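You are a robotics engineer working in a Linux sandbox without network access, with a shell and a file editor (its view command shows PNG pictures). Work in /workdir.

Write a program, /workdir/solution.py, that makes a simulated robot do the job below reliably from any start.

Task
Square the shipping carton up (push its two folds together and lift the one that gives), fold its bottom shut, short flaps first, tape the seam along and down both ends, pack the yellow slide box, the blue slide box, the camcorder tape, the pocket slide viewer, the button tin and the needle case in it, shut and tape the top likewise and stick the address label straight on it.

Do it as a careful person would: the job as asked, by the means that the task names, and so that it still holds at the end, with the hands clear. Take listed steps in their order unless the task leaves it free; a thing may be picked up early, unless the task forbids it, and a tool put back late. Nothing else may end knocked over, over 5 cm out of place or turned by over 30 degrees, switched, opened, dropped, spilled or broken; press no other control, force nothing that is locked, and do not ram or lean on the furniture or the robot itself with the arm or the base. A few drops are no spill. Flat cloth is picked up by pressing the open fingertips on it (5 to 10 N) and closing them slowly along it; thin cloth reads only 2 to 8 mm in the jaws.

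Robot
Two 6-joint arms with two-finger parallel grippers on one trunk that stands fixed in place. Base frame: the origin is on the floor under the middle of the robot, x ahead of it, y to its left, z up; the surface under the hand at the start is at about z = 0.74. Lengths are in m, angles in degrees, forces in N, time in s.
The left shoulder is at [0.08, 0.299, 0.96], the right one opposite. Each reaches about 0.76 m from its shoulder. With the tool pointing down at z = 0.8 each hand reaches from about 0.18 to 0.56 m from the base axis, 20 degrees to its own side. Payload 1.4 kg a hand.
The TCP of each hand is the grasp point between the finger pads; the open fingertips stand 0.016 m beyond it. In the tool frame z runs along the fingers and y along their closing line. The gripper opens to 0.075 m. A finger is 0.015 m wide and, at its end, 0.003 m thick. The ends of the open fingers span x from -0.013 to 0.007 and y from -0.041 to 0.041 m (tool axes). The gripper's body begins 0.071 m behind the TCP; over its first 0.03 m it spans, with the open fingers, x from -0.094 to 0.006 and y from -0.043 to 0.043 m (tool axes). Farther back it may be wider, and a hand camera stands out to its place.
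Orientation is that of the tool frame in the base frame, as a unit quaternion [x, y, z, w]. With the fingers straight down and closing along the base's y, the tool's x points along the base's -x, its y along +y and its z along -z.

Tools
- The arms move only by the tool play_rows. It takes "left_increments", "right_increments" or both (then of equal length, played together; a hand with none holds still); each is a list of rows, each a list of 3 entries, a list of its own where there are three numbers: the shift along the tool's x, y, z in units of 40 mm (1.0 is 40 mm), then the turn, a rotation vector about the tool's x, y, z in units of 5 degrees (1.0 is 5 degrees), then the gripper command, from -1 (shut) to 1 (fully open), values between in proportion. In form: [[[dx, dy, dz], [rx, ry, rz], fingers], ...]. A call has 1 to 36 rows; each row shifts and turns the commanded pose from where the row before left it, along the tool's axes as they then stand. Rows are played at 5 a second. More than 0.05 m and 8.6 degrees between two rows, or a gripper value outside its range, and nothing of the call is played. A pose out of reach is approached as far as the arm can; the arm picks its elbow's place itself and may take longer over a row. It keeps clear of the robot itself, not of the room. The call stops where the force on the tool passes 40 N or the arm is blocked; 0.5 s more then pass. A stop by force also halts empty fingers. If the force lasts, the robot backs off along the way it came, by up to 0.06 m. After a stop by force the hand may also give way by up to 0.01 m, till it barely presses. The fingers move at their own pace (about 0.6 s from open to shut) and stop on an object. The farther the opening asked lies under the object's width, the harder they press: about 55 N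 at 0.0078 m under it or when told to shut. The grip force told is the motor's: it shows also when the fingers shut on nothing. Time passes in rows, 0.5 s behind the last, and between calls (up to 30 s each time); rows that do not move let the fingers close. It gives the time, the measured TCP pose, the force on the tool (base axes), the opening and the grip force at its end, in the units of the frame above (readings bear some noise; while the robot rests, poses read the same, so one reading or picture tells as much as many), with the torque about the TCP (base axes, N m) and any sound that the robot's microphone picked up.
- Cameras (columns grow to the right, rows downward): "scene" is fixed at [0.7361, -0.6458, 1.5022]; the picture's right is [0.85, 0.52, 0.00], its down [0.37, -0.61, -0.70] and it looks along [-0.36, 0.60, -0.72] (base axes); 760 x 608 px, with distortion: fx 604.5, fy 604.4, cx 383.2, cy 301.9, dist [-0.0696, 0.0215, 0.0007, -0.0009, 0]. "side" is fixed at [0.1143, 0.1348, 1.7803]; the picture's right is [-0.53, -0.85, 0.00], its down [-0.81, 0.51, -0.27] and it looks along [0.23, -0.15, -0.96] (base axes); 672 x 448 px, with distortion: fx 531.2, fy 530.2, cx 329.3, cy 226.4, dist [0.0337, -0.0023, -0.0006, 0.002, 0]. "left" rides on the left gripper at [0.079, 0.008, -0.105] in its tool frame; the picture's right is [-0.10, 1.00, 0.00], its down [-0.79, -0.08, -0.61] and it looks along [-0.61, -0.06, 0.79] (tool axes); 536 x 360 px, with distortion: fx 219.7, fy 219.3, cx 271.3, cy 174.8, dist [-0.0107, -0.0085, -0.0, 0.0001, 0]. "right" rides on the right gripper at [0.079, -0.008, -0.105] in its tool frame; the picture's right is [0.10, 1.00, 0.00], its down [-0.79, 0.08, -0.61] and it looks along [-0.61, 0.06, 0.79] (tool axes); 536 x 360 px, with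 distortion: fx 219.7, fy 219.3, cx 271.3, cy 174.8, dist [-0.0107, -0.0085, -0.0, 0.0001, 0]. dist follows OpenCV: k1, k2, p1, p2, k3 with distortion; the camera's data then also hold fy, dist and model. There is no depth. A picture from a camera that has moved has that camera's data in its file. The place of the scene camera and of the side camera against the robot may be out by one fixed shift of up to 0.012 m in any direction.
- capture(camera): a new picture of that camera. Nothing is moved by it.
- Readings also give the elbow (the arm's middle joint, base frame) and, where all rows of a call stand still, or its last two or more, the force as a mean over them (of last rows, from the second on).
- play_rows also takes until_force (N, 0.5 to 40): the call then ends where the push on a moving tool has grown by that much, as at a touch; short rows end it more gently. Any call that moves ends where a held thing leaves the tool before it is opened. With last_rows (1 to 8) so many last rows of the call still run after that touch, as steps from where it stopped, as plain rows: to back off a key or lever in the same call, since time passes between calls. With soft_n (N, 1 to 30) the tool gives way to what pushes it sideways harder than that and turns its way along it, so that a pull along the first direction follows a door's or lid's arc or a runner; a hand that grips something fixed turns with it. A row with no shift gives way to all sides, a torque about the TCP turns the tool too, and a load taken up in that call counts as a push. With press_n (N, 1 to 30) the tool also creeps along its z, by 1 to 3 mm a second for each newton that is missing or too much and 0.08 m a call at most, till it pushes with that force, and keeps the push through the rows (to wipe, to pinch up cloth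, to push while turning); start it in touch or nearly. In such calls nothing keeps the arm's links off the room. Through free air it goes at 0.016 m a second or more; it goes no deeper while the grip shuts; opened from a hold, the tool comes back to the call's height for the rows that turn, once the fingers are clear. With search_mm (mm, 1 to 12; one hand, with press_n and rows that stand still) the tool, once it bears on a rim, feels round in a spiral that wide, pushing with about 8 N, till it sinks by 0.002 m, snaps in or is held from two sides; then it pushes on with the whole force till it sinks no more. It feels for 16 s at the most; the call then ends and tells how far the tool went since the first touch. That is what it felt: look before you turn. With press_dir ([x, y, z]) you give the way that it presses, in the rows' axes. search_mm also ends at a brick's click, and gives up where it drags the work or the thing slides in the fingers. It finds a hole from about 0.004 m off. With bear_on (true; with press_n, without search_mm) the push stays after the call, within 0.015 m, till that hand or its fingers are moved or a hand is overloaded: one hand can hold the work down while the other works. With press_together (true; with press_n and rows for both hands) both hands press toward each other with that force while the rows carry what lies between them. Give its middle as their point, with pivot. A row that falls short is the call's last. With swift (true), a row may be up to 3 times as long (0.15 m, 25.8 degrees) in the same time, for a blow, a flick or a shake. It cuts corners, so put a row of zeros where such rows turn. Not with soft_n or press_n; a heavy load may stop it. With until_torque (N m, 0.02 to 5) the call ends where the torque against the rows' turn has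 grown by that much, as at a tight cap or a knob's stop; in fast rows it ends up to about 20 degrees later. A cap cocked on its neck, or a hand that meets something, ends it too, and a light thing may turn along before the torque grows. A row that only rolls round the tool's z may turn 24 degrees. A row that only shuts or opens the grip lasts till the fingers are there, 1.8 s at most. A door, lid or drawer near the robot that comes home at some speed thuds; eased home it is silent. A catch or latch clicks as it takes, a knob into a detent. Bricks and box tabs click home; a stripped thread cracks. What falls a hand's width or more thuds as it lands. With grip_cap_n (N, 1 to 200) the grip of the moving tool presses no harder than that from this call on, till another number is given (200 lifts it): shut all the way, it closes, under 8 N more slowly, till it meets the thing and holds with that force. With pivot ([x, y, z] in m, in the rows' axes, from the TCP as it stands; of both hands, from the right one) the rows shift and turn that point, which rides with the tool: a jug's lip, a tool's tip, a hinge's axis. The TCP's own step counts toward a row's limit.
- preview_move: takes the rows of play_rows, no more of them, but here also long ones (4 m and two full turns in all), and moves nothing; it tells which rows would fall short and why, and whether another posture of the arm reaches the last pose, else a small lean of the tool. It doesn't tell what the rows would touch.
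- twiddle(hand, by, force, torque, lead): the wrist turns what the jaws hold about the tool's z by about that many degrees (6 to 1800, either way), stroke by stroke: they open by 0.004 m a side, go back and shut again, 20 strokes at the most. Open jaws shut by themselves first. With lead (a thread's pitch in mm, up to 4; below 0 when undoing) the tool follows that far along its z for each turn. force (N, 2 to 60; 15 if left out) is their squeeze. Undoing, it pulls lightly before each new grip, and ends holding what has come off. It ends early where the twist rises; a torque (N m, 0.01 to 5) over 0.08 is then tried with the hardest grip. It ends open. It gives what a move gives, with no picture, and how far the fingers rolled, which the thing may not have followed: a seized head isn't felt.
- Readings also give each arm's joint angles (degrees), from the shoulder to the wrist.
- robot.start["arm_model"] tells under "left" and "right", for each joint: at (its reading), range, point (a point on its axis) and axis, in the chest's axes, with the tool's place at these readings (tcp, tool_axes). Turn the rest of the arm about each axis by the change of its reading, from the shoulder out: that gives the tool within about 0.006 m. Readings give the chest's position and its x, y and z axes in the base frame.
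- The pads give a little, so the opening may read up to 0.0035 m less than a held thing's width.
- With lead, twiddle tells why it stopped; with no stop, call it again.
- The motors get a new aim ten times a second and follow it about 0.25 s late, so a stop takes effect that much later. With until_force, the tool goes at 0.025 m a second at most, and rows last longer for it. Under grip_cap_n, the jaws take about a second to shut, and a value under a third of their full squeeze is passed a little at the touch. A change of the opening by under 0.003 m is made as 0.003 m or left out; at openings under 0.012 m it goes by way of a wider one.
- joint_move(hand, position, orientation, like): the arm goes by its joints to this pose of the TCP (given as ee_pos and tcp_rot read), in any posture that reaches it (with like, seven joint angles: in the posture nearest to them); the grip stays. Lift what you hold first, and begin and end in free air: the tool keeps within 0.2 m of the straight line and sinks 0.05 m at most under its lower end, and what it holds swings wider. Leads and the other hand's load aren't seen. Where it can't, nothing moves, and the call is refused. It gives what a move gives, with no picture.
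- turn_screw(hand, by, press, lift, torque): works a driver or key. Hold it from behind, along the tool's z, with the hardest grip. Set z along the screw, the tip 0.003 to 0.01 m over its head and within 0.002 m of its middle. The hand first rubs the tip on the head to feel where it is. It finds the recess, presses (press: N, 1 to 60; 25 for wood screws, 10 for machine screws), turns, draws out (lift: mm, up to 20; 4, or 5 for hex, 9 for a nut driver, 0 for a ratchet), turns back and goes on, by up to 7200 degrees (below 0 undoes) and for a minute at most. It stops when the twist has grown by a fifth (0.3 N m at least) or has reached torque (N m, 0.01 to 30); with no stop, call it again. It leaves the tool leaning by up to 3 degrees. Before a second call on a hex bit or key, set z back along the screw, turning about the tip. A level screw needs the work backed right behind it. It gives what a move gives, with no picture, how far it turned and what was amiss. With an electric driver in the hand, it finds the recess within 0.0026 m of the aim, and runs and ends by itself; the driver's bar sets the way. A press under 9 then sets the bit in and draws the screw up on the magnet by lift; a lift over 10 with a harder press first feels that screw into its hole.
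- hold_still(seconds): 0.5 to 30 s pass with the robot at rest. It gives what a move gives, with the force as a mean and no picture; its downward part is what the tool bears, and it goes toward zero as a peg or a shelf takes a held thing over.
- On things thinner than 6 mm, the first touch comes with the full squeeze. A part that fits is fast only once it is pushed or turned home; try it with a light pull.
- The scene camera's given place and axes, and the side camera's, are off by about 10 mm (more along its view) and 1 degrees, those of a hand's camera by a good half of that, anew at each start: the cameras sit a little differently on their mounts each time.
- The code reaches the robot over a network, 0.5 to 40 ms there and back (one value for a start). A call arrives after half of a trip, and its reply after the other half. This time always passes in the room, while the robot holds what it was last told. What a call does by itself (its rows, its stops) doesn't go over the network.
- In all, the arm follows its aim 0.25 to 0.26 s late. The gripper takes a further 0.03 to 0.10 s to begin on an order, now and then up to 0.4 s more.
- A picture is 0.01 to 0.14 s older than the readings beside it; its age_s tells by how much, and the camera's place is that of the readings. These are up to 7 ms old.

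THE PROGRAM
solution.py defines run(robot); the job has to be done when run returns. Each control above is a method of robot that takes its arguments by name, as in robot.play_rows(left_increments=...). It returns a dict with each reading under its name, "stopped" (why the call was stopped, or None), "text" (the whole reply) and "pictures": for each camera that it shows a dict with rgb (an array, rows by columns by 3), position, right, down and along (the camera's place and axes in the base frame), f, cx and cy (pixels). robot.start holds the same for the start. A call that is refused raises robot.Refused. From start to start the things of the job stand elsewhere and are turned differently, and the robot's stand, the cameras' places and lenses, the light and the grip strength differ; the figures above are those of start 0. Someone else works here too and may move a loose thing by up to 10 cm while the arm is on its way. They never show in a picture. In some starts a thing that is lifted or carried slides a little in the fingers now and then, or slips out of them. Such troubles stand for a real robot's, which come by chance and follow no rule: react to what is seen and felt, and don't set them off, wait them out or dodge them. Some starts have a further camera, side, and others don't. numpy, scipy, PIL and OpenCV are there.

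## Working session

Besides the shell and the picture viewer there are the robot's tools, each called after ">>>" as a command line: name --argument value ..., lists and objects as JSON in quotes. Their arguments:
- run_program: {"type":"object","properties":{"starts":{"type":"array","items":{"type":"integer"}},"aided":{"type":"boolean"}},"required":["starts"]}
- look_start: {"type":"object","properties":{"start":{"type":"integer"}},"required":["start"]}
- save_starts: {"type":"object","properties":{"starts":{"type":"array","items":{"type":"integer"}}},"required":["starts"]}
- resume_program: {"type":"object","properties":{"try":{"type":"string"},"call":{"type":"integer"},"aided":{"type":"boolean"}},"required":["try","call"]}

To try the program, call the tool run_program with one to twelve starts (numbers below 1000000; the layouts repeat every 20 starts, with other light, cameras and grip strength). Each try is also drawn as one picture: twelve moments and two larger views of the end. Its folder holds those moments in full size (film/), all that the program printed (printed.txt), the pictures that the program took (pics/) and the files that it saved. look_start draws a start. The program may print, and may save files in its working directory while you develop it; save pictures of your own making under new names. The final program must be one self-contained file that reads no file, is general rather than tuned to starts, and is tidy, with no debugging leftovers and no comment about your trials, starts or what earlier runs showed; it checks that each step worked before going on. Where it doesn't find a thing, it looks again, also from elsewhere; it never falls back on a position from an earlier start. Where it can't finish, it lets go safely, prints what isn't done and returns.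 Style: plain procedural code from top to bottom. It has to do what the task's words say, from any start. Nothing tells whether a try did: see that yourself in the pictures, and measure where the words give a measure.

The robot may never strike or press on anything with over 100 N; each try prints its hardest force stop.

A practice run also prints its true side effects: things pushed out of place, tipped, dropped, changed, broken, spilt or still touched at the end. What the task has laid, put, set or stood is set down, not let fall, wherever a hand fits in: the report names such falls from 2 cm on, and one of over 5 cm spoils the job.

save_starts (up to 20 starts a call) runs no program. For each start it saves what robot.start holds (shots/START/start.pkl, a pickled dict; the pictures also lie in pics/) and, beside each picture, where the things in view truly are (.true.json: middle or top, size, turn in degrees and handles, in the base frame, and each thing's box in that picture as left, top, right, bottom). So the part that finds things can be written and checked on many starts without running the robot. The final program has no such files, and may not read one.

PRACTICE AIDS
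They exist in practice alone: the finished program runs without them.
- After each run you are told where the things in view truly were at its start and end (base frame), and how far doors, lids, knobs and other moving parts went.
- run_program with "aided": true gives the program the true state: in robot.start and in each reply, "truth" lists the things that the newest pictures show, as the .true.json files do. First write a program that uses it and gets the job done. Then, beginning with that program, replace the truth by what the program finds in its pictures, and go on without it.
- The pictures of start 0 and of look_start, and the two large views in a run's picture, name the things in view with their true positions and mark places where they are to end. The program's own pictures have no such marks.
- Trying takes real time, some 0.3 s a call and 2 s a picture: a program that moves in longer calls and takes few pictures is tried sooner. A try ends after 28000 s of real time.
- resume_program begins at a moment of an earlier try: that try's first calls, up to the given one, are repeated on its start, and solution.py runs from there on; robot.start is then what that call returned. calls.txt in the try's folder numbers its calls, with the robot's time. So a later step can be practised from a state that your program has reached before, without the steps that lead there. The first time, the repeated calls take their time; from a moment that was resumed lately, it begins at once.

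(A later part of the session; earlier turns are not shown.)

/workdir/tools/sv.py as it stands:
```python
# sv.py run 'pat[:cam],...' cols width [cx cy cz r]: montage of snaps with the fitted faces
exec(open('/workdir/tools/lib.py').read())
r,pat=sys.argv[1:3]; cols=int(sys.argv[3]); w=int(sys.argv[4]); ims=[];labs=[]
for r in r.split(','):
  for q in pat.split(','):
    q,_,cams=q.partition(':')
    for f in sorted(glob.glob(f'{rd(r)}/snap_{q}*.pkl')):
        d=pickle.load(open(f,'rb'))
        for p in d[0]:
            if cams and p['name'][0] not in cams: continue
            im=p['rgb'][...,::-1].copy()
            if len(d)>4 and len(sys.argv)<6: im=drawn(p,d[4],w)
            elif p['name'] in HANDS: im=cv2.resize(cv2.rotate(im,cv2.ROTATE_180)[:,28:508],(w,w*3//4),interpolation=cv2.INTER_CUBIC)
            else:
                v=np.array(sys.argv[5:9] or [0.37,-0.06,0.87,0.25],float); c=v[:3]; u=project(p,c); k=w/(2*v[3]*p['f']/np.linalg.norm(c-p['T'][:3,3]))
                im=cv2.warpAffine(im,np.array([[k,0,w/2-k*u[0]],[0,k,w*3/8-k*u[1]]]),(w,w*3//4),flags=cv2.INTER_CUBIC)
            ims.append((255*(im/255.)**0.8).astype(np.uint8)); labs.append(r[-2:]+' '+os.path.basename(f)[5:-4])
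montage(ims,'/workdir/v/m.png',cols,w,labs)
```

```bash
cd /workdir && for s in 8 9; do echo == $s; grep -v -E "^sweep|vs truth.*tilt [0-9]+\.[0-9]|^  File|^    [a-z_]+\(|Traceback" runs/066_start$s/log.txt | cut -c1-220; done; echo; grep -A6 -E "beside" runs/063_start14/log.txt runs/063_start1/log.txt runs/063_start9/log.txt | cut -c1-220
```

```text
== 8
(np.int64(7072), np.float64(0.23732261764252208), array([ 0.289,  0.073, -0.564,  0.01 ,  0.044, -0.139, -0.465,  0.141]))
-1 yellow slide box [0.504 0.124 0.762] 15 [0.86 0.84] vs truth [-13.   7.  -2.] 1 tilt 0
-1 blue slide box [0.417 0.276 0.762] 164 [0.88 0.7 ] vs truth [-17.   8.   1.] 1 tilt 10
-1 camcorder tape [0.313 0.244 0.757] 97 [0.87 0.76] vs truth [-14.   3.  -1.] 1 tilt 0
-1 needle case [0.322 0.082 0.759] 14 [0.79 0.82] vs truth [-12.   4.   0.] 1 tilt 0
-1 button tin [0.24  0.171 0.764] 148 [0.84 0.85] vs truth [-14.   2.   2.] -33 tilt 0
-1 pocket slide viewer [0.226 0.086 0.767] -90 [0.86 0.78] vs truth [-12.   2.   1.] 1 tilt 0
-1 tape gun [ 0.345 -0.455  0.78 ] 5 [0.87 0.84] vs truth [-1.  6.  2.] 1 tilt 0
-1 address label [ 0.412 -0.596  0.825] 1 [0.94 0.62] vs truth [3. 8. 1.] 2 tilt 0
0 flat [ 0.308 -0.099  0.002] -0 [0.33] vs truth [  -6.    3. -749.] 1 tilt 0
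cpu 23.002137168
CHECK cal 51 t 66.8
1 flat by [-1. -2. -0.] [0.2 0.7] s0.42 [0.314, -0.102, 0.751] lw=2 rw=2
rise 0.0029 [ 0.115 -0.014  0.751] {'left': np.float64(0.7478498214020657), 'right': np.float64(0.7486431646935854)}
2 pin [0.309, -0.104, 0.751] -90.0 0 bw=178 lw=2 rw=2
      l [ 0.422 -0.115  0.751] e[ 2 -2  1] f[  0   0 -15] w0.0 r [ 0.418 -0.353  0.749] e[ -1 -11  -2] f[0 4 2] w75.0
3 lifted [0.309, -0.099, 0.751] -90.0 0 bw=118 rtf=6 rw=61
      l [ 0.418 -0.127  0.751] e[ -3 -14   1] f[ -1  -1 -13] w0.0 r [ 0.416 -0.263  0.871] e[-3 22  0] f[0 2 3] w75.0
4 flat by [-4.  5.  0.] [ 1.8 18.4] s0.40 [0.309, -0.099, 0.751] lw=19 rtf=1 rw=19
CHECK open0 94 t 139.0
5 beside [0.309, -0.099, 0.751] -90.0 0 lw=19 rtf=1 rw=19
      l [0.301 0.024 0.75 ] e[ 1 -4 -1] f[ 0 -1 -4] w0.0 r [ 0.311 -0.367  0.772] e[-1  0 -1] f[ 0  0 -3] w0.0
6 over [0.378, -0.173, 0.754] -87.0 2 ltf=2 lw=121 rtf=1 rw=121
      l [ 0.372 -0.056  0.75 ] e[1 2 0] f[ 1 -7 -6] w0.0 r [ 0.378 -0.23   0.848] e[  1 -12   1] f[ 1  5 -7] w0.0
7 carton [ 0.373 -0.169  0.826] -88.4 by [-3.  5.  2.] -0.3 th 68 [-1.  1. -2. -1.] s0.46 vs truth [-5.  3. -1.] 1.2 tilt 0 ltf=1 lw=67 rtf=1 rw=67
CHECK tube 115 t 164.6
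  TXT 118 left hand out of reach, approached as far as the arm can: row 6 (row 6: the arm would meet the robot's body; short by 0.004 m and 0.0 degrees)
8 tipped [0.425, -0.18, 0.792] -84.0 22 bw=114 lw=65 rw=65
      l [ 0.356 -0.236  0.974] e[-3  0 -1] f[ 1 -1 -1] w2.4 r [ 0.277 -0.301  1.054] e[ 0 -1 -2] f[-1  0  0] w0.0
  STOP 124 stopped in row 12 (left hand): the held thing left the tool; the commanded pose is now the measured one
CHECK stood 129 t 186.4
9 tape gun [ 0.345 -0.457  0.782] 5 [0.76 0.8 ] vs truth [-1.  4.  4.] 1 tilt 0
    seek [-0.021 -0.002 -0.    -0.81   2.142  2.028  2.115  0.836  2.81 ] 0.2821766530646849 [-0.097  0.081 -0.001 -7.818 -0.808  0.878 -1.886  1.303  2.873] 0.33398948348694474
10 carton [ 0.312 -0.061  0.873] -62.8 by [-21.  -2.  -0.] -0.8 th 70 [2. 2. 1. 3.] s0.28 vs truth [-156.   29.   55.] 6.9 tilt 90 bbf=1 bw=121 lw=58
CHECK aside 147 t 203.3
take
      l [ 0.223 -0.052  0.98 ] e[ 1 -1  2] f[ 0  0 -1] w0.0 r [ 0.38  -0.338  0.857] e[ 6  1 -1] f[-3 -2  4] w49.8
    ~~~~~~~~~~~~~~~~~^^
    def s_shorts(): fold_shorts(placed(0.34,S['bay'],ON_FLAPS,-62))
                    ~~~~~~~~~~~^^^^^^^^^^^^^^^^^^^^^^^^^^^^^^^^^^^^
    ~~~~~~~~~^^^^^^^^^^^^^^^^^^^^^^^^^^^^^^^^^^^^^^^^^^^^^^^^^^^^^^^^^^^^^^^^^^^^^^
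    ~~~~~~~^^^^^^^^^^^^^^^^^^^^^^^^^^^^^^^^^^^^^^^^^^^^^^^^^^^^^^^^^^^^^^^^^^^^^
    raise Failed(trouble)
<run_path>.Failed: the hand did not get hold of a flap

11 failed [0.462, -0.079, 0.751] -70.0 0 bbf=1 bw=121 lw=58
      l [ 0.223 -0.052  0.98 ] e[ 1 -1  2] f[ 0  0 -1] w0.0 r [ 0.38  -0.338  0.857] e[ 6  1 -1] f[-3 -2  4] w49.8
== 9
(np.int64(5779), np.float64(0.3564509973578055), array([ 0.366, -0.141, -0.244,  0.142,  0.459,  0.157, -0.41 ,  0.082]))
-1 yellow slide box [0.457 0.245 0.762] 82 [0.86 0.84] vs truth [-15.  24.  -2.] 3 tilt 0
-1 blue slide box [0.484 0.41  0.762] 75 [0.88 0.81] vs truth [-26.  27.  -2.] 4 tilt 0
-1 camcorder tape [0.308 0.255 0.758] -5 [0.88 0.83] vs truth [-15.  15.  -0.] 3 tilt 0
-1 needle case [0.305 0.425 0.759] 63 [0.84 0.84] vs truth [-27.  16.  -0.] 4 tilt 0
-1 button tin [0.212 0.344 0.764] 101 [0.87 0.88] vs truth [-22.  10.   2.] 12 tilt 0
-1 pocket slide viewer [0.217 0.256 0.765] -87 [0.9  0.81] vs truth [-15.  10.  -1.] 4 tilt 0
-1 tape gun [ 0.364 -0.281  0.774] 8 [0.89 0.77] vs truth [20. 17. -4.] 4 tilt 0
-1 address label [ 0.439 -0.418  0.819] 4 [0.92 0.6 ] vs truth [31. 23. -5.] 5 tilt 0
0 flat [ 0.309  0.074 -0.001] 3 [0.34] vs truth [  -1.   14. -752.] 4 tilt 0
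cpu 23.288899962000002
CHECK cal 51 t 67.0
1 flat by [-2.  2. -1.] [ 0.1 -0.6] s0.48 [0.31, 0.06, 0.751] bw=178 lw=2 rw=2
rise 0.0029 [ 0.115 -0.012  0.746] {'left': np.float64(0.7433252608365805), 'right': np.float64(0.7434085662041572)}
2 pin None None None bw=178 lw=2 rw=2
      l [0.422 0.071 0.746] e[2 1 1] f[  0  -1 -17] w0.0 r [ 0.427 -0.173  0.744] e[ -3 -14  -1] f[ 1  6 -2] w75.0
3 lifted None None None btf=-2 bw=120 ftf=-1 lw=59 rtf=8 rw=59
      l [0.422 0.07  0.747] e[2 0 1] f[ -1  -6 -17] w0.0 r [ 0.424 -0.089  0.861] e[-3 14 -4] f[0 3 3] w75.0
4 flat by [-3. -3.  1.] [ 1.6 18.4] s0.43 [0.305, 0.058, 0.751] btf=-1 bw=160 lw=19 rtf=1 rw=19
CHECK open0 100 t 142.0
5 beside [0.305, 0.058, 0.751] -89.0 0 bw=160 lw=19 rtf=1 rw=19
      l [0.296 0.196 0.755] e[2 0 4] f[ 0 -1 -4] w0.0 r [ 0.319 -0.198  0.774] e[-5 -1  1] f[ 0  0 -1] w0.0
6 over [0.374, -0.014, 0.754] -86.0 2 bw=60 ltf=2 lw=119 rtf=1 rw=119
      l [0.365 0.116 0.753] e[-5  2  2] f[ 2 -5 -4] w0.0 r [ 0.386 -0.058  0.85 ] e[  4 -13   4] f[ 0  5 -4] w0.0
7 carton [0.374 0.003 0.826] -84.4 by [-5.  4.  5.] 1.0 th 66 [ 1. -4.  1. -3.] s0.43 vs truth [ 5. 18. -2.] 3.6 tilt 0 bw=113 ltf=1 lw=66 rtf=1 rw=66
CHECK tube 118 t 165.1
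8 tipped [0.381, -0.003, 0.803] -88.0 26 bw=117 rw=62
      l [ 0.364 -0.067  0.973] e[-1  2 -1] f[0 0 1] w2.6 r [ 0.277 -0.297  1.057] e[0 3 2] f[-2  0  5] w0.0
CHECK stood 130 t 185.4
9 tape gun [ 0.361 -0.282  0.783] 8 [0.86 0.71] vs truth [17. 17.  5.] 4 tilt 0
10 carton [0.333 0.022 0.873] -61.6 by [0. 4. 2.] 0.4 th 68 [ 1. -1. -2.  1.] s0.59 vs truth [-0. 18. -0.] 4.1 tilt 0 bw=113 lw=66
CHECK aside 146 t 201.2
take
      l [0.244 0.031 0.977] e[ 0  0 -1] f[ 1 -2 -2] w2.6 r [ 0.356 -0.273  0.862] e[-2 -1  4] f[-1 -1  2] w49.8
11 carton [ 0.337 -0.061  0.873] -62.7 by [-3.  4.  2.] -0.7 th 68 [ 4. -1. -0.  2.] s0.58 vs truth [ 4. 19. -0.] 2.5 tilt 0 ftf=1 lw=66
12 right15 [0.269, -0.117, 0.877] -63.0 91 bbf=-1 fbf=-1 ftf=1 lw=79 rbf=17 rw=79
      l [ 0.254 -0.058  0.979] e[ 3 -2  1] f[ 0 -6  0] w2.6 r [ 0.348 -0.18   0.979] e[6 0 6] f[ 0  4 -1] w0.0
13 right60 [0.27, -0.109, 0.873] -63.0 90 bbf=-5 bw=100 lw=79 rbf=36 rw=79
      l [ 0.255 -0.054  0.977] e[ 5  2 -1] f[ 0 -4  0] w2.6 r [ 0.351 -0.16   0.96 ] e[  5 -17  11] f[ 0  4 -7] w0.0
14 right108 [0.271, -0.109, 0.873] -63.0 90 bbf=-4 bw=95 fbf=-1 lw=84 rbf=59 rw=84
      l [ 0.255 -0.053  0.976] e[ 5  3 -2] f[-1  0  0] w2.6 r [ 0.36  -0.159  0.933] e[ -4 -26  29] f[  2   1 -20] w0.0
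15 carton [ 0.343 -0.063  0.873] -60.4 by [ 7. -2.  5.] 2.3 th 84 [ 2. 58.  2.  1.] s0.56 vs truth [ 7. 14. -0.] 3.5 tilt 0 bbf=-1 lw=83 rbf=34 rw=83
take
      l [ 0.253 -0.055  0.976] e[ 3  1 -2] f[ 0 -1  0] w2.7 r [ 0.314 -0.177  0.969] e[-2 -1  0] f[-1  2  1] w3.0
16 left15 [0.266, -0.107, 0.873] -65.0 88 bbf=-9 bw=108 fbf=-3 lbf=14 lw=72 rbf=33 rw=72
      l [0.276 0.004 0.978] e[6 1 5] f[ 1 -4 -2] w0.0 r [ 0.31  -0.174  0.969] e[-7  2  0] f[-2  6 -1] w2.6
17 left60 [0.264, -0.108, 0.873] -65.0 88 bbf=-8 bw=131 fbf=-3 lbf=4 lw=48 rbf=15 rw=48
      l [ 0.285 -0.008  0.938] e[ -3  21 -11] f[ 1 -5 -4] w0.0 r [ 0.309 -0.174  0.969] e[-8  2  0] f[-1  4 -1] w2.6
18 left100 [0.263, -0.108, 0.873] -65.0 88 bbf=-8 fbf=-3 lbf=6 lw=40 rbf=12 rw=40
      l [ 0.286 -0.005  0.895] e[-13  29 -16] f[ 0 -3 -6] w0.0 r [ 0.309 -0.173  0.969] e[-8  3  1] f[ 0  0 -1] w2.6
    seek [-0.    -0.027 -0.     2.485 -3.702 -8.77  11.387  1.274  1.663] 0.3669969476094126 [ -0.     -0.026   0.002   2.498  -4.191 -27.401   7.487   1.265   1.162] 0.38102427728623955
19 carton [ 0.343 -0.09   0.873] -57.9 by [ -0. -27.  -0.] 2.5 th 80 [49. 69.  1.  2.] s0.37 vs truth [ 8.  6. -4.] 6.9 tilt 3 bbf=-3 bw=116 fbf=-2 lbf=2 lw=63 rbf=12 rw=63
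take
      l [ 0.222 -0.059  0.975] e[-9 -7  2] f[-1 -7 -1] w8.0 r [ 0.306 -0.19   0.97 ] e[-11 -14   1] f[ 0  4 -1] w3.0
    ~~~~~~~~~~~~~~~~~^^
    def s_shorts(): fold_shorts(placed(0.34,S['bay'],ON_FLAPS,-62))
                    ~~~~~~~~~~~^^^^^^^^^^^^^^^^^^^^^^^^^^^^^^^^^^^^
    ~~~~~~~~~^^^^^^^^^^^^^^^^^^^^^^^^^^^^^^^^^^^^^^^^^^^^^^^^^^^^^^^^^^^^^^^^^^
    ~~~~~~~^^^^^^^^^^^^^^^^^^^^^^^^^^^^^^^^^^^^^^^^^^^^^^^^^^^^^^^^^^^^^^^^^^^^^
    raise Failed(trouble)
<run_path>.Failed: the hand did not get hold of a flap

20 failed [0.253, -0.127, 0.873] -60.0 87 bbf=-5 bw=178 lbf=1 lw=2 rbf=5 rw=2
      l [ 0.222 -0.059  0.975] e[-9 -7  2] f[-1 -7 -1] w8.0 r [ 0.306 -0.19   0.97 ] e[-11 -14   1] f[ 0  4 -1] w3.0

runs/063_start14/log.txt:5 beside [0.307, 0.04, 0.751] -88.0 0 lw=19 rtf=1 rw=19
runs/063_start14/log.txt-      l [0.298 0.169 0.753] e[0 0 1] f[ 0  0 -2] w0.0 r [ 0.322 -0.227  0.775] e[ 0 -2  1] f[ 0  0 -3] w0.0
runs/063_start14/log.txt-6 over [0.377, -0.049, 0.759] -86.0 4 bw=45 ltf=3 lw=135 rtf=1 rw=135
runs/063_start14/log.txt-      l [0.37  0.087 0.75 ] e[-3  2  0] f[ 0 -4 -3] w0.0 r [ 0.386 -0.069  0.858] e[ 4 -6  2] f[ 0  4 -3] w0.0
runs/063_start14/log.txt-7 carton [ 0.376 -0.035  0.826] -86.4 by [-4. -5.  1.] 0.0 th 89 [-1. -1. -1. -4.] s0.41 vs truth [ 2.  6. -2.] 0.6 tilt 0 btf=-1 bw=88 ltf=1 lw=91 rw=91
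runs/063_start14/log.txt-CHECK tube 120 t 170.5
runs/063_start14/log.txt-  STOP 124 stopped in row 4 (left hand): the held thing left the tool; the commanded pose is now the measured one
--
runs/063_start1/log.txt:5 beside [0.299, 0.114, 0.751] -88.0 0 ltf=1 lw=19 rtf=1 rw=19
runs/063_start1/log.txt-      l [0.287 0.246 0.751] e[4 1 0] f[ 0  0 -1] w0.0 r [ 0.309 -0.147  0.774] e[-1  2  1] f[ 0  0 -2] w0.0
runs/063_start1/log.txt-6 over [0.369, -0.016, 0.759] -90.0 4 ltf=1 lw=135 rtf=1 rw=135
runs/063_start1/log.txt-      l [0.365 0.123 0.749] e[ 3  2 -2] f[ 1 -4 -2] w0.0 r [ 0.372 -0.034  0.854] e[-1 -7 -3] f[ 0  4 -1] w0.0
runs/063_start1/log.txt-7 carton [0.361 0.003 0.826] -89.6 by [-9. -2. -0.] -3.7 th 91 [-1. -1.  2. -2.] s0.49 vs truth [-3.  7. -2.] 1.6 tilt 0 btf=-1 bw=88 ltf=1 lw=91
runs/063_start1/log.txt-CHECK tube 126 t 178.4
runs/063_start1/log.txt-  STOP 130 stopped in row 4 (left hand): the held thing left the tool; the commanded pose is now the measured one
--
runs/063_start9/log.txt:5 beside [0.305, 0.058, 0.751] -89.0 0 bw=160 lw=19 rtf=1 rw=19
runs/063_start9/log.txt-      l [0.292 0.197 0.751] e[-1  0 -1] f[ 0  0 -2] w0.0 r [ 0.32  -0.194  0.777] e[-4  2  3] f[ 0  0 -2] w0.0
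runs/063_start9/log.txt-6 over [0.376, -0.032, 0.759] -86.0 4 btf=-2 bw=45 ltf=5 lw=135 rtf=1 rw=135
runs/063_start9/log.txt-      l [0.364 0.114 0.749] e[-6 -1 -2] f[ 0 -1 -1] w0.0 r [ 0.383 -0.027  0.866] e[1 5 9] f[ 1  2 -5] w0.0
runs/063_start9/log.txt-    seek [ -0.004  -0.021   0.002   0.637 -16.904   0.088   2.289  -1.688  -0.633] 0.35121155729032916 [  0.001  -0.024  -0.001   1.502 -18.895  -1.291  -0.859  -0.206   1.297] 0.40615604503716535
runs/063_start9/log.txt-7 carton [ 0.375 -0.021  0.826] -84.6 by [ -4. -21.   2.] 0.6 th 68 [ 0.  2. -2. -1.] s0.35 vs truth [ 2. 24. -1.] 3.0 tilt 0 bw=114 ltf=1 lw=65 rtf=1 rw=65
runs/063_start9/log.txt-CHECK tube 122 t 171.9
```

```bash
cd /workdir && ls runs/063_start14 | head -30; ls runs | tail -20; ls; git -C /workdir status 2>&1 | head -2
```

```text
calls.txt
ck_aside.pkl
ck_cal.pkl
ck_open0.pkl
ck_shorts0.pkl
ck_stood.pkl
ck_tube.pkl
film
film.png
log.txt
pics
printed.txt
snap_000_flat.pkl
snap_001_flat.pkl
snap_002_pin.pkl
snap_003_lifted.pkl
snap_004_flat.pkl
snap_005_beside.pkl
snap_006_over.pkl
snap_007_carton.pkl
snap_008_tipped.pkl
snap_009_gun.pkl
snap_010_carton.pkl
snap_011_carton.pkl
snap_012_right0.pkl
snap_013_right15.pkl
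snap_014_right35.pkl
snap_015_right60.pkl
snap_016_right85.pkl
snap_017_right105.pkl
056_start14
057_start14
058_start14
059_start1
059_start14
059_start8
059_start9
060_start9
061_start8
062_start9
063_start1
063_start14
063_start8
063_start9
064_start14
065_start9
066_start1
066_start14
066_start8
066_start9
exp
pics
runs
shots
solution.py
src
start0
tools
v
bash: line 451: git: command not found
```

```bash
cd /workdir && python3 tools/sv.py 063_start14,066_start14,063_start9,066_start1 '006' 2 560 0.37 0.0 0.82 0.22
```

```text
(no output)
```

View /workdir/v/m.png

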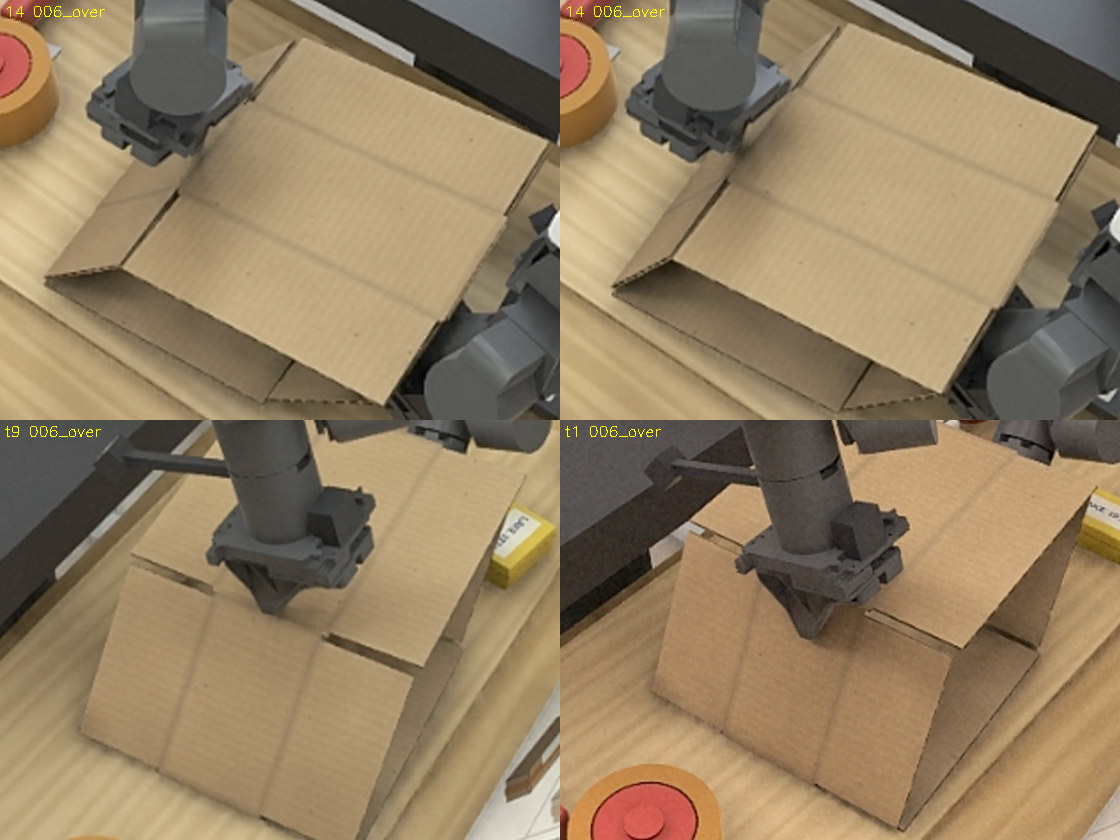

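```bash
cd /workdir && sed -n '100,122p' runs/063_start14/calls.txt | cut -c1-200; echo; sed -n '93,112p' runs/066_start14/calls.txt | cut -c1-200; grep -h -A3 " over " runs/059_start*/log.txt runs/061_start8/log.txt runs/063_start8/log.txt | cut -c1-200; grep -h "stood\|tube" runs/059_start*/log.txt | cut -c1-200
```

```text
100 142.7 s capture
101 142.8 s capture
102 142.8 s capture
103 144.6 s play_rows
104 145.3 s play_rows
105 146.8 s play_rows
106 146.9 s capture
107 148.0 s play_rows
108 149.2 s play_rows
109 150.3 s play_rows
110 151.4 s play_rows
111 152.5 s play_rows
112 153.9 s play_rows
113 155.2 s play_rows
114 163.7 s hold_still
115 163.7 s capture
116 168.1 s play_rows
117 170.5 s play_rows
118 170.5 s capture
119 170.5 s capture
120 170.5 s capture
121 172.6 s play_rows
122 177.9 s play_rows

93 137.6 s capture
94 139.4 s play_rows
95 140.1 s play_rows
96 141.7 s play_rows
97 141.7 s capture
98 142.8 s play_rows
99 144.0 s play_rows
100 145.1 s play_rows
101 146.2 s play_rows
102 147.4 s play_rows
103 148.7 s play_rows
104 150.0 s play_rows
105 154.5 s hold_still
106 154.5 s capture
107 158.1 s play_rows
108 160.5 s play_rows
109 160.5 s capture
110 160.5 s capture
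111 160.6 s capture
112 162.6 s play_rows
12 over [0.369, -0.182, 0.759] -83.0 4 bw=45 ltf=3 lw=134 rtf=1 rw=134
      l [ 0.35  -0.055  0.751] e[-3 -2  0] f[ 1 -4 -4] w0.0 r [ 0.367 -0.209  0.853] e[-4 -9 -4] f[ 1  4 -4] w0.0
13 carton [ 0.364 -0.167  0.826] -81.3 by [-3.  2.  2.] 1.8 th 89 [-1.  1. -0. -2.] s0.44 vs truth [-4.  2. -2.] 1.6 tilt 0 btf=-1 bw=91 ltf=1 lw=88
CHECK tube 200 t 233.8grep: runs/059_start*/log.txt: No such file or directory
grep: runs/059_start*/log.txt: No such file or directory
```

```bash
cd /workdir && sed -n '111,124p' runs/066_start14/calls.txt | tr '\n' ';'; echo; sed -n '115,129p' runs/066_start8/calls.txt | tr '\n' ';'; echo; sed -n '118,130p' runs/066_start9/calls.txt | tr '\n' ';'; echo; tail -n +60 runs/063_start8/log.txt | grep -A8 "CHECK tube" | cut -c1-200; grep -A3 "tipped" runs/063_start{14,1,9}/log.txt | cut -c1-200;  python3 tools/sv.py 066_start14,066_start9 '008' 2 560 0.37 -0.03 0.87 0.22
```

```text
111 160.6 s capture;112 162.6 s play_rows;113 167.5 s play_rows;114 169.3 s play_rows;115 170.0 s joint_move;116 172.5 s play_rows;117 173.6 s play_rows;118 173.6 s capture;119 173.7 s capture;120 176.9 s play_rows;121 177.7 s play_rows;122 179.0 s play_rows;123 180.1 s play_rows;124 181.2 s play_rows;
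115 164.7 s capture;116 166.7 s play_rows;117 171.6 s play_rows;118 173.3 s play_rows;119 174.1 s joint_move;120 176.6 s play_rows;121 177.7 s play_rows;122 177.7 s capture;123 177.8 s capture;124 181.2 s play_rows;125 182.1 s play_rows;126 182.8 s play_rows;127 184.1 s play_rows;128 185.2 s play_rows;129 186.4 s play_rows;
118 165.2 s capture;119 167.3 s play_rows;120 172.2 s play_rows;121 174.7 s play_rows;122 176.8 s play_rows;123 177.9 s play_rows;124 177.9 s capture;125 178.0 s capture;126 181.1 s play_rows;127 181.8 s play_rows;128 183.2 s play_rows;129 184.3 s play_rows;130 185.4 s play_rows;
CHECK tube 200 t 233.8
14 tipped [0.38, -0.163, 0.751] -84.0 0 bbf=1 btf=-1 bw=107 lw=72 rw=72
      l [ 0.352 -0.183  0.982] e[ 1 -1 -5] f[-1  1  0] w0.0 r [ 0.276 -0.301  1.057] e[ 0 -1  1] f[ 0  0 -1] w0.0
Traceback (most recent call last):
  File "solution.py", line 1457, in run
    globals()['s_'+n](); check(n)
    ~~~~~~~~~~~~~~~~~^^
  File "solution.py", line 1446, in s_stood
    stand_up(placed(0.35,max(S['bay'],S['gun home'][1,3]+0.24),ON_FLAPS,-62))
runs/063_start14/log.txt:8 tipped [0.382, -0.041, 0.8] -88.0 24 bbf=-1 btf=-1 bw=90 lw=89 rw=89
runs/063_start14/log.txt-      l [ 0.358 -0.05   0.981] e[-3 -2 -5] f[ 2 -1  0] w2.8 r [ 0.278 -0.3    1.055] e[ 1  0 -1] f[-2  0  4] w0.0
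runs/063_start14/log.txt-CHECK stood 133 t 190.7
runs/063_start14/log.txt-9 tape gun [ 0.358 -0.311  0.78 ] 7 [0.79 0.81] vs truth [4. 4. 2.] 2 tilt 0
--
runs/063_start1/log.txt:8 tipped [0.374, -0.001, 0.799] -92.0 24 bbf=-1 bw=89 lw=90 rw=90
runs/063_start1/log.txt-      l [ 0.344 -0.004  0.982] e[-2  0 -4] f[-1  2  1] w2.7 r [ 0.275 -0.297  1.056] e[-2  3  1] f[-1  0  2] w0.0
runs/063_start1/log.txt-CHECK stood 139 t 199.6
runs/063_start1/log.txt-9 tape gun [ 0.346 -0.232  0.778] 6 [0.8  0.74] vs truth [ 2. 10.  0.] 1 tilt 0
--
runs/063_start9/log.txt:8 tipped [0.394, -0.043, 0.792] -82.0 20 bbf=-4 bw=106 lw=73 rw=73
runs/063_start9/log.txt-      l [ 0.363 -0.089  0.97 ] e[-2 -1 -5] f[0 0 0] w2.7 r [ 0.277 -0.298  1.052] e[ 0  2 -4] f[-2  0  5] w0.0
runs/063_start9/log.txt-CHECK stood 138 t 197.8
runs/063_start9/log.txt-9 tape gun [ 0.356 -0.282  0.781] 8 [0.85 0.72] vs truth [12. 17.  3.] 4 tilt 0
```

View /workdir/v/m.png

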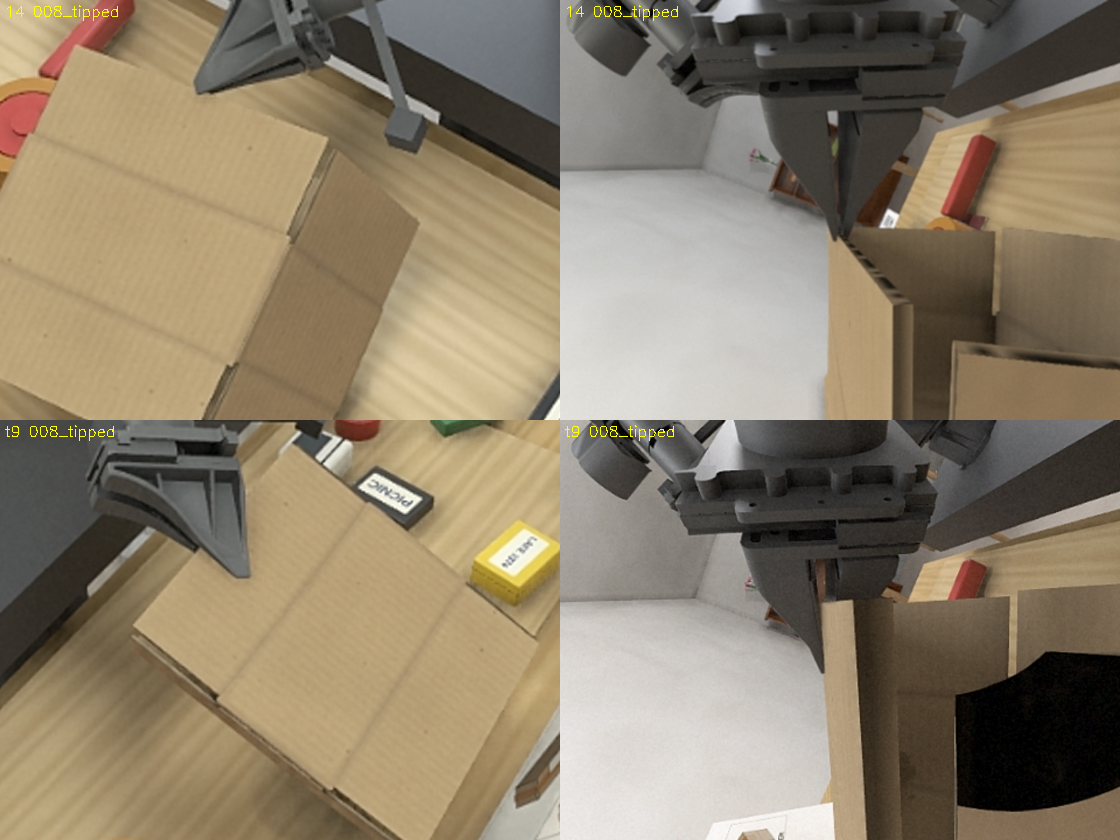

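```bash
cd /workdir && grep -rh "out of reach" runs/*/printed.txt runs/*/log.txt | sed 's/^ *TXT [0-9]* //' | cut -c1-260 | sort | uniq | tail -14
```

```text
right hand out of reach, approached as far as the arm can: row 1 (row 1: joint 4 at its end (1 is at the shoulder); short by 0.02 m and 5.0 degrees)
right hand out of reach, approached as far as the arm can: row 1 (row 1: joint 4 at its end (1 is at the shoulder); short by 0.021 m and 6.0 degrees)
right hand out of reach, approached as far as the arm can: row 1 (row 1: joint 4 at its end (1 is at the shoulder); short by 0.025 m and 1.0 degrees)
right hand out of reach, approached as far as the arm can: row 1 (row 1: joint 4 at its end (1 is at the shoulder); short by 0.037 m and 0.0 degrees)
right hand out of reach, approached as far as the arm can: row 1 (row 1: joint 4 at its end (1 is at the shoulder); short by 0.043 m and 0.0 degrees)
right hand out of reach, approached as far as the arm can: row 1 (row 1: the arm would meet the robot's body; short by 0.01 m and 0.0 degrees)
right hand out of reach, approached as far as the arm can: row 1 (row 1: the arm would meet the robot's body; short by 0.012 m and 0.0 degrees)
right hand out of reach, approached as far as the arm can: row 1 (row 1: the arm would meet the robot's body; short by 0.013 m and 3.0 degrees)
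right hand out of reach, approached as far as the arm can: row 10 (row 10: joint 6 at its end (1 is at the shoulder); short by 0.003 m and 8.0 degrees)
right hand out of reach, approached as far as the arm can: row 2 (row 2: joint 4 at its end (1 is at the shoulder); short by 0.009 m and 3.0 degrees)
right hand out of reach, approached as far as the arm can: row 3 (row 3: the arm would meet the other arm; short by 0.005 m and 3.0 degrees)
right hand out of reach, approached as far as the arm can: row 5 (row 5: the arm would meet the other arm; short by 0.004 m and 4.0 degrees)
right hand out of reach, approached as far as the arm can: row 5 (row 5: the arm would meet the robot's body; short by 0.004 m and 0.0 degrees)
right hand out of reach, approached as far as the arm can: row 7 (row 7: the arm would meet the robot's body; short by 0.025 m and 1.0 degrees)
```

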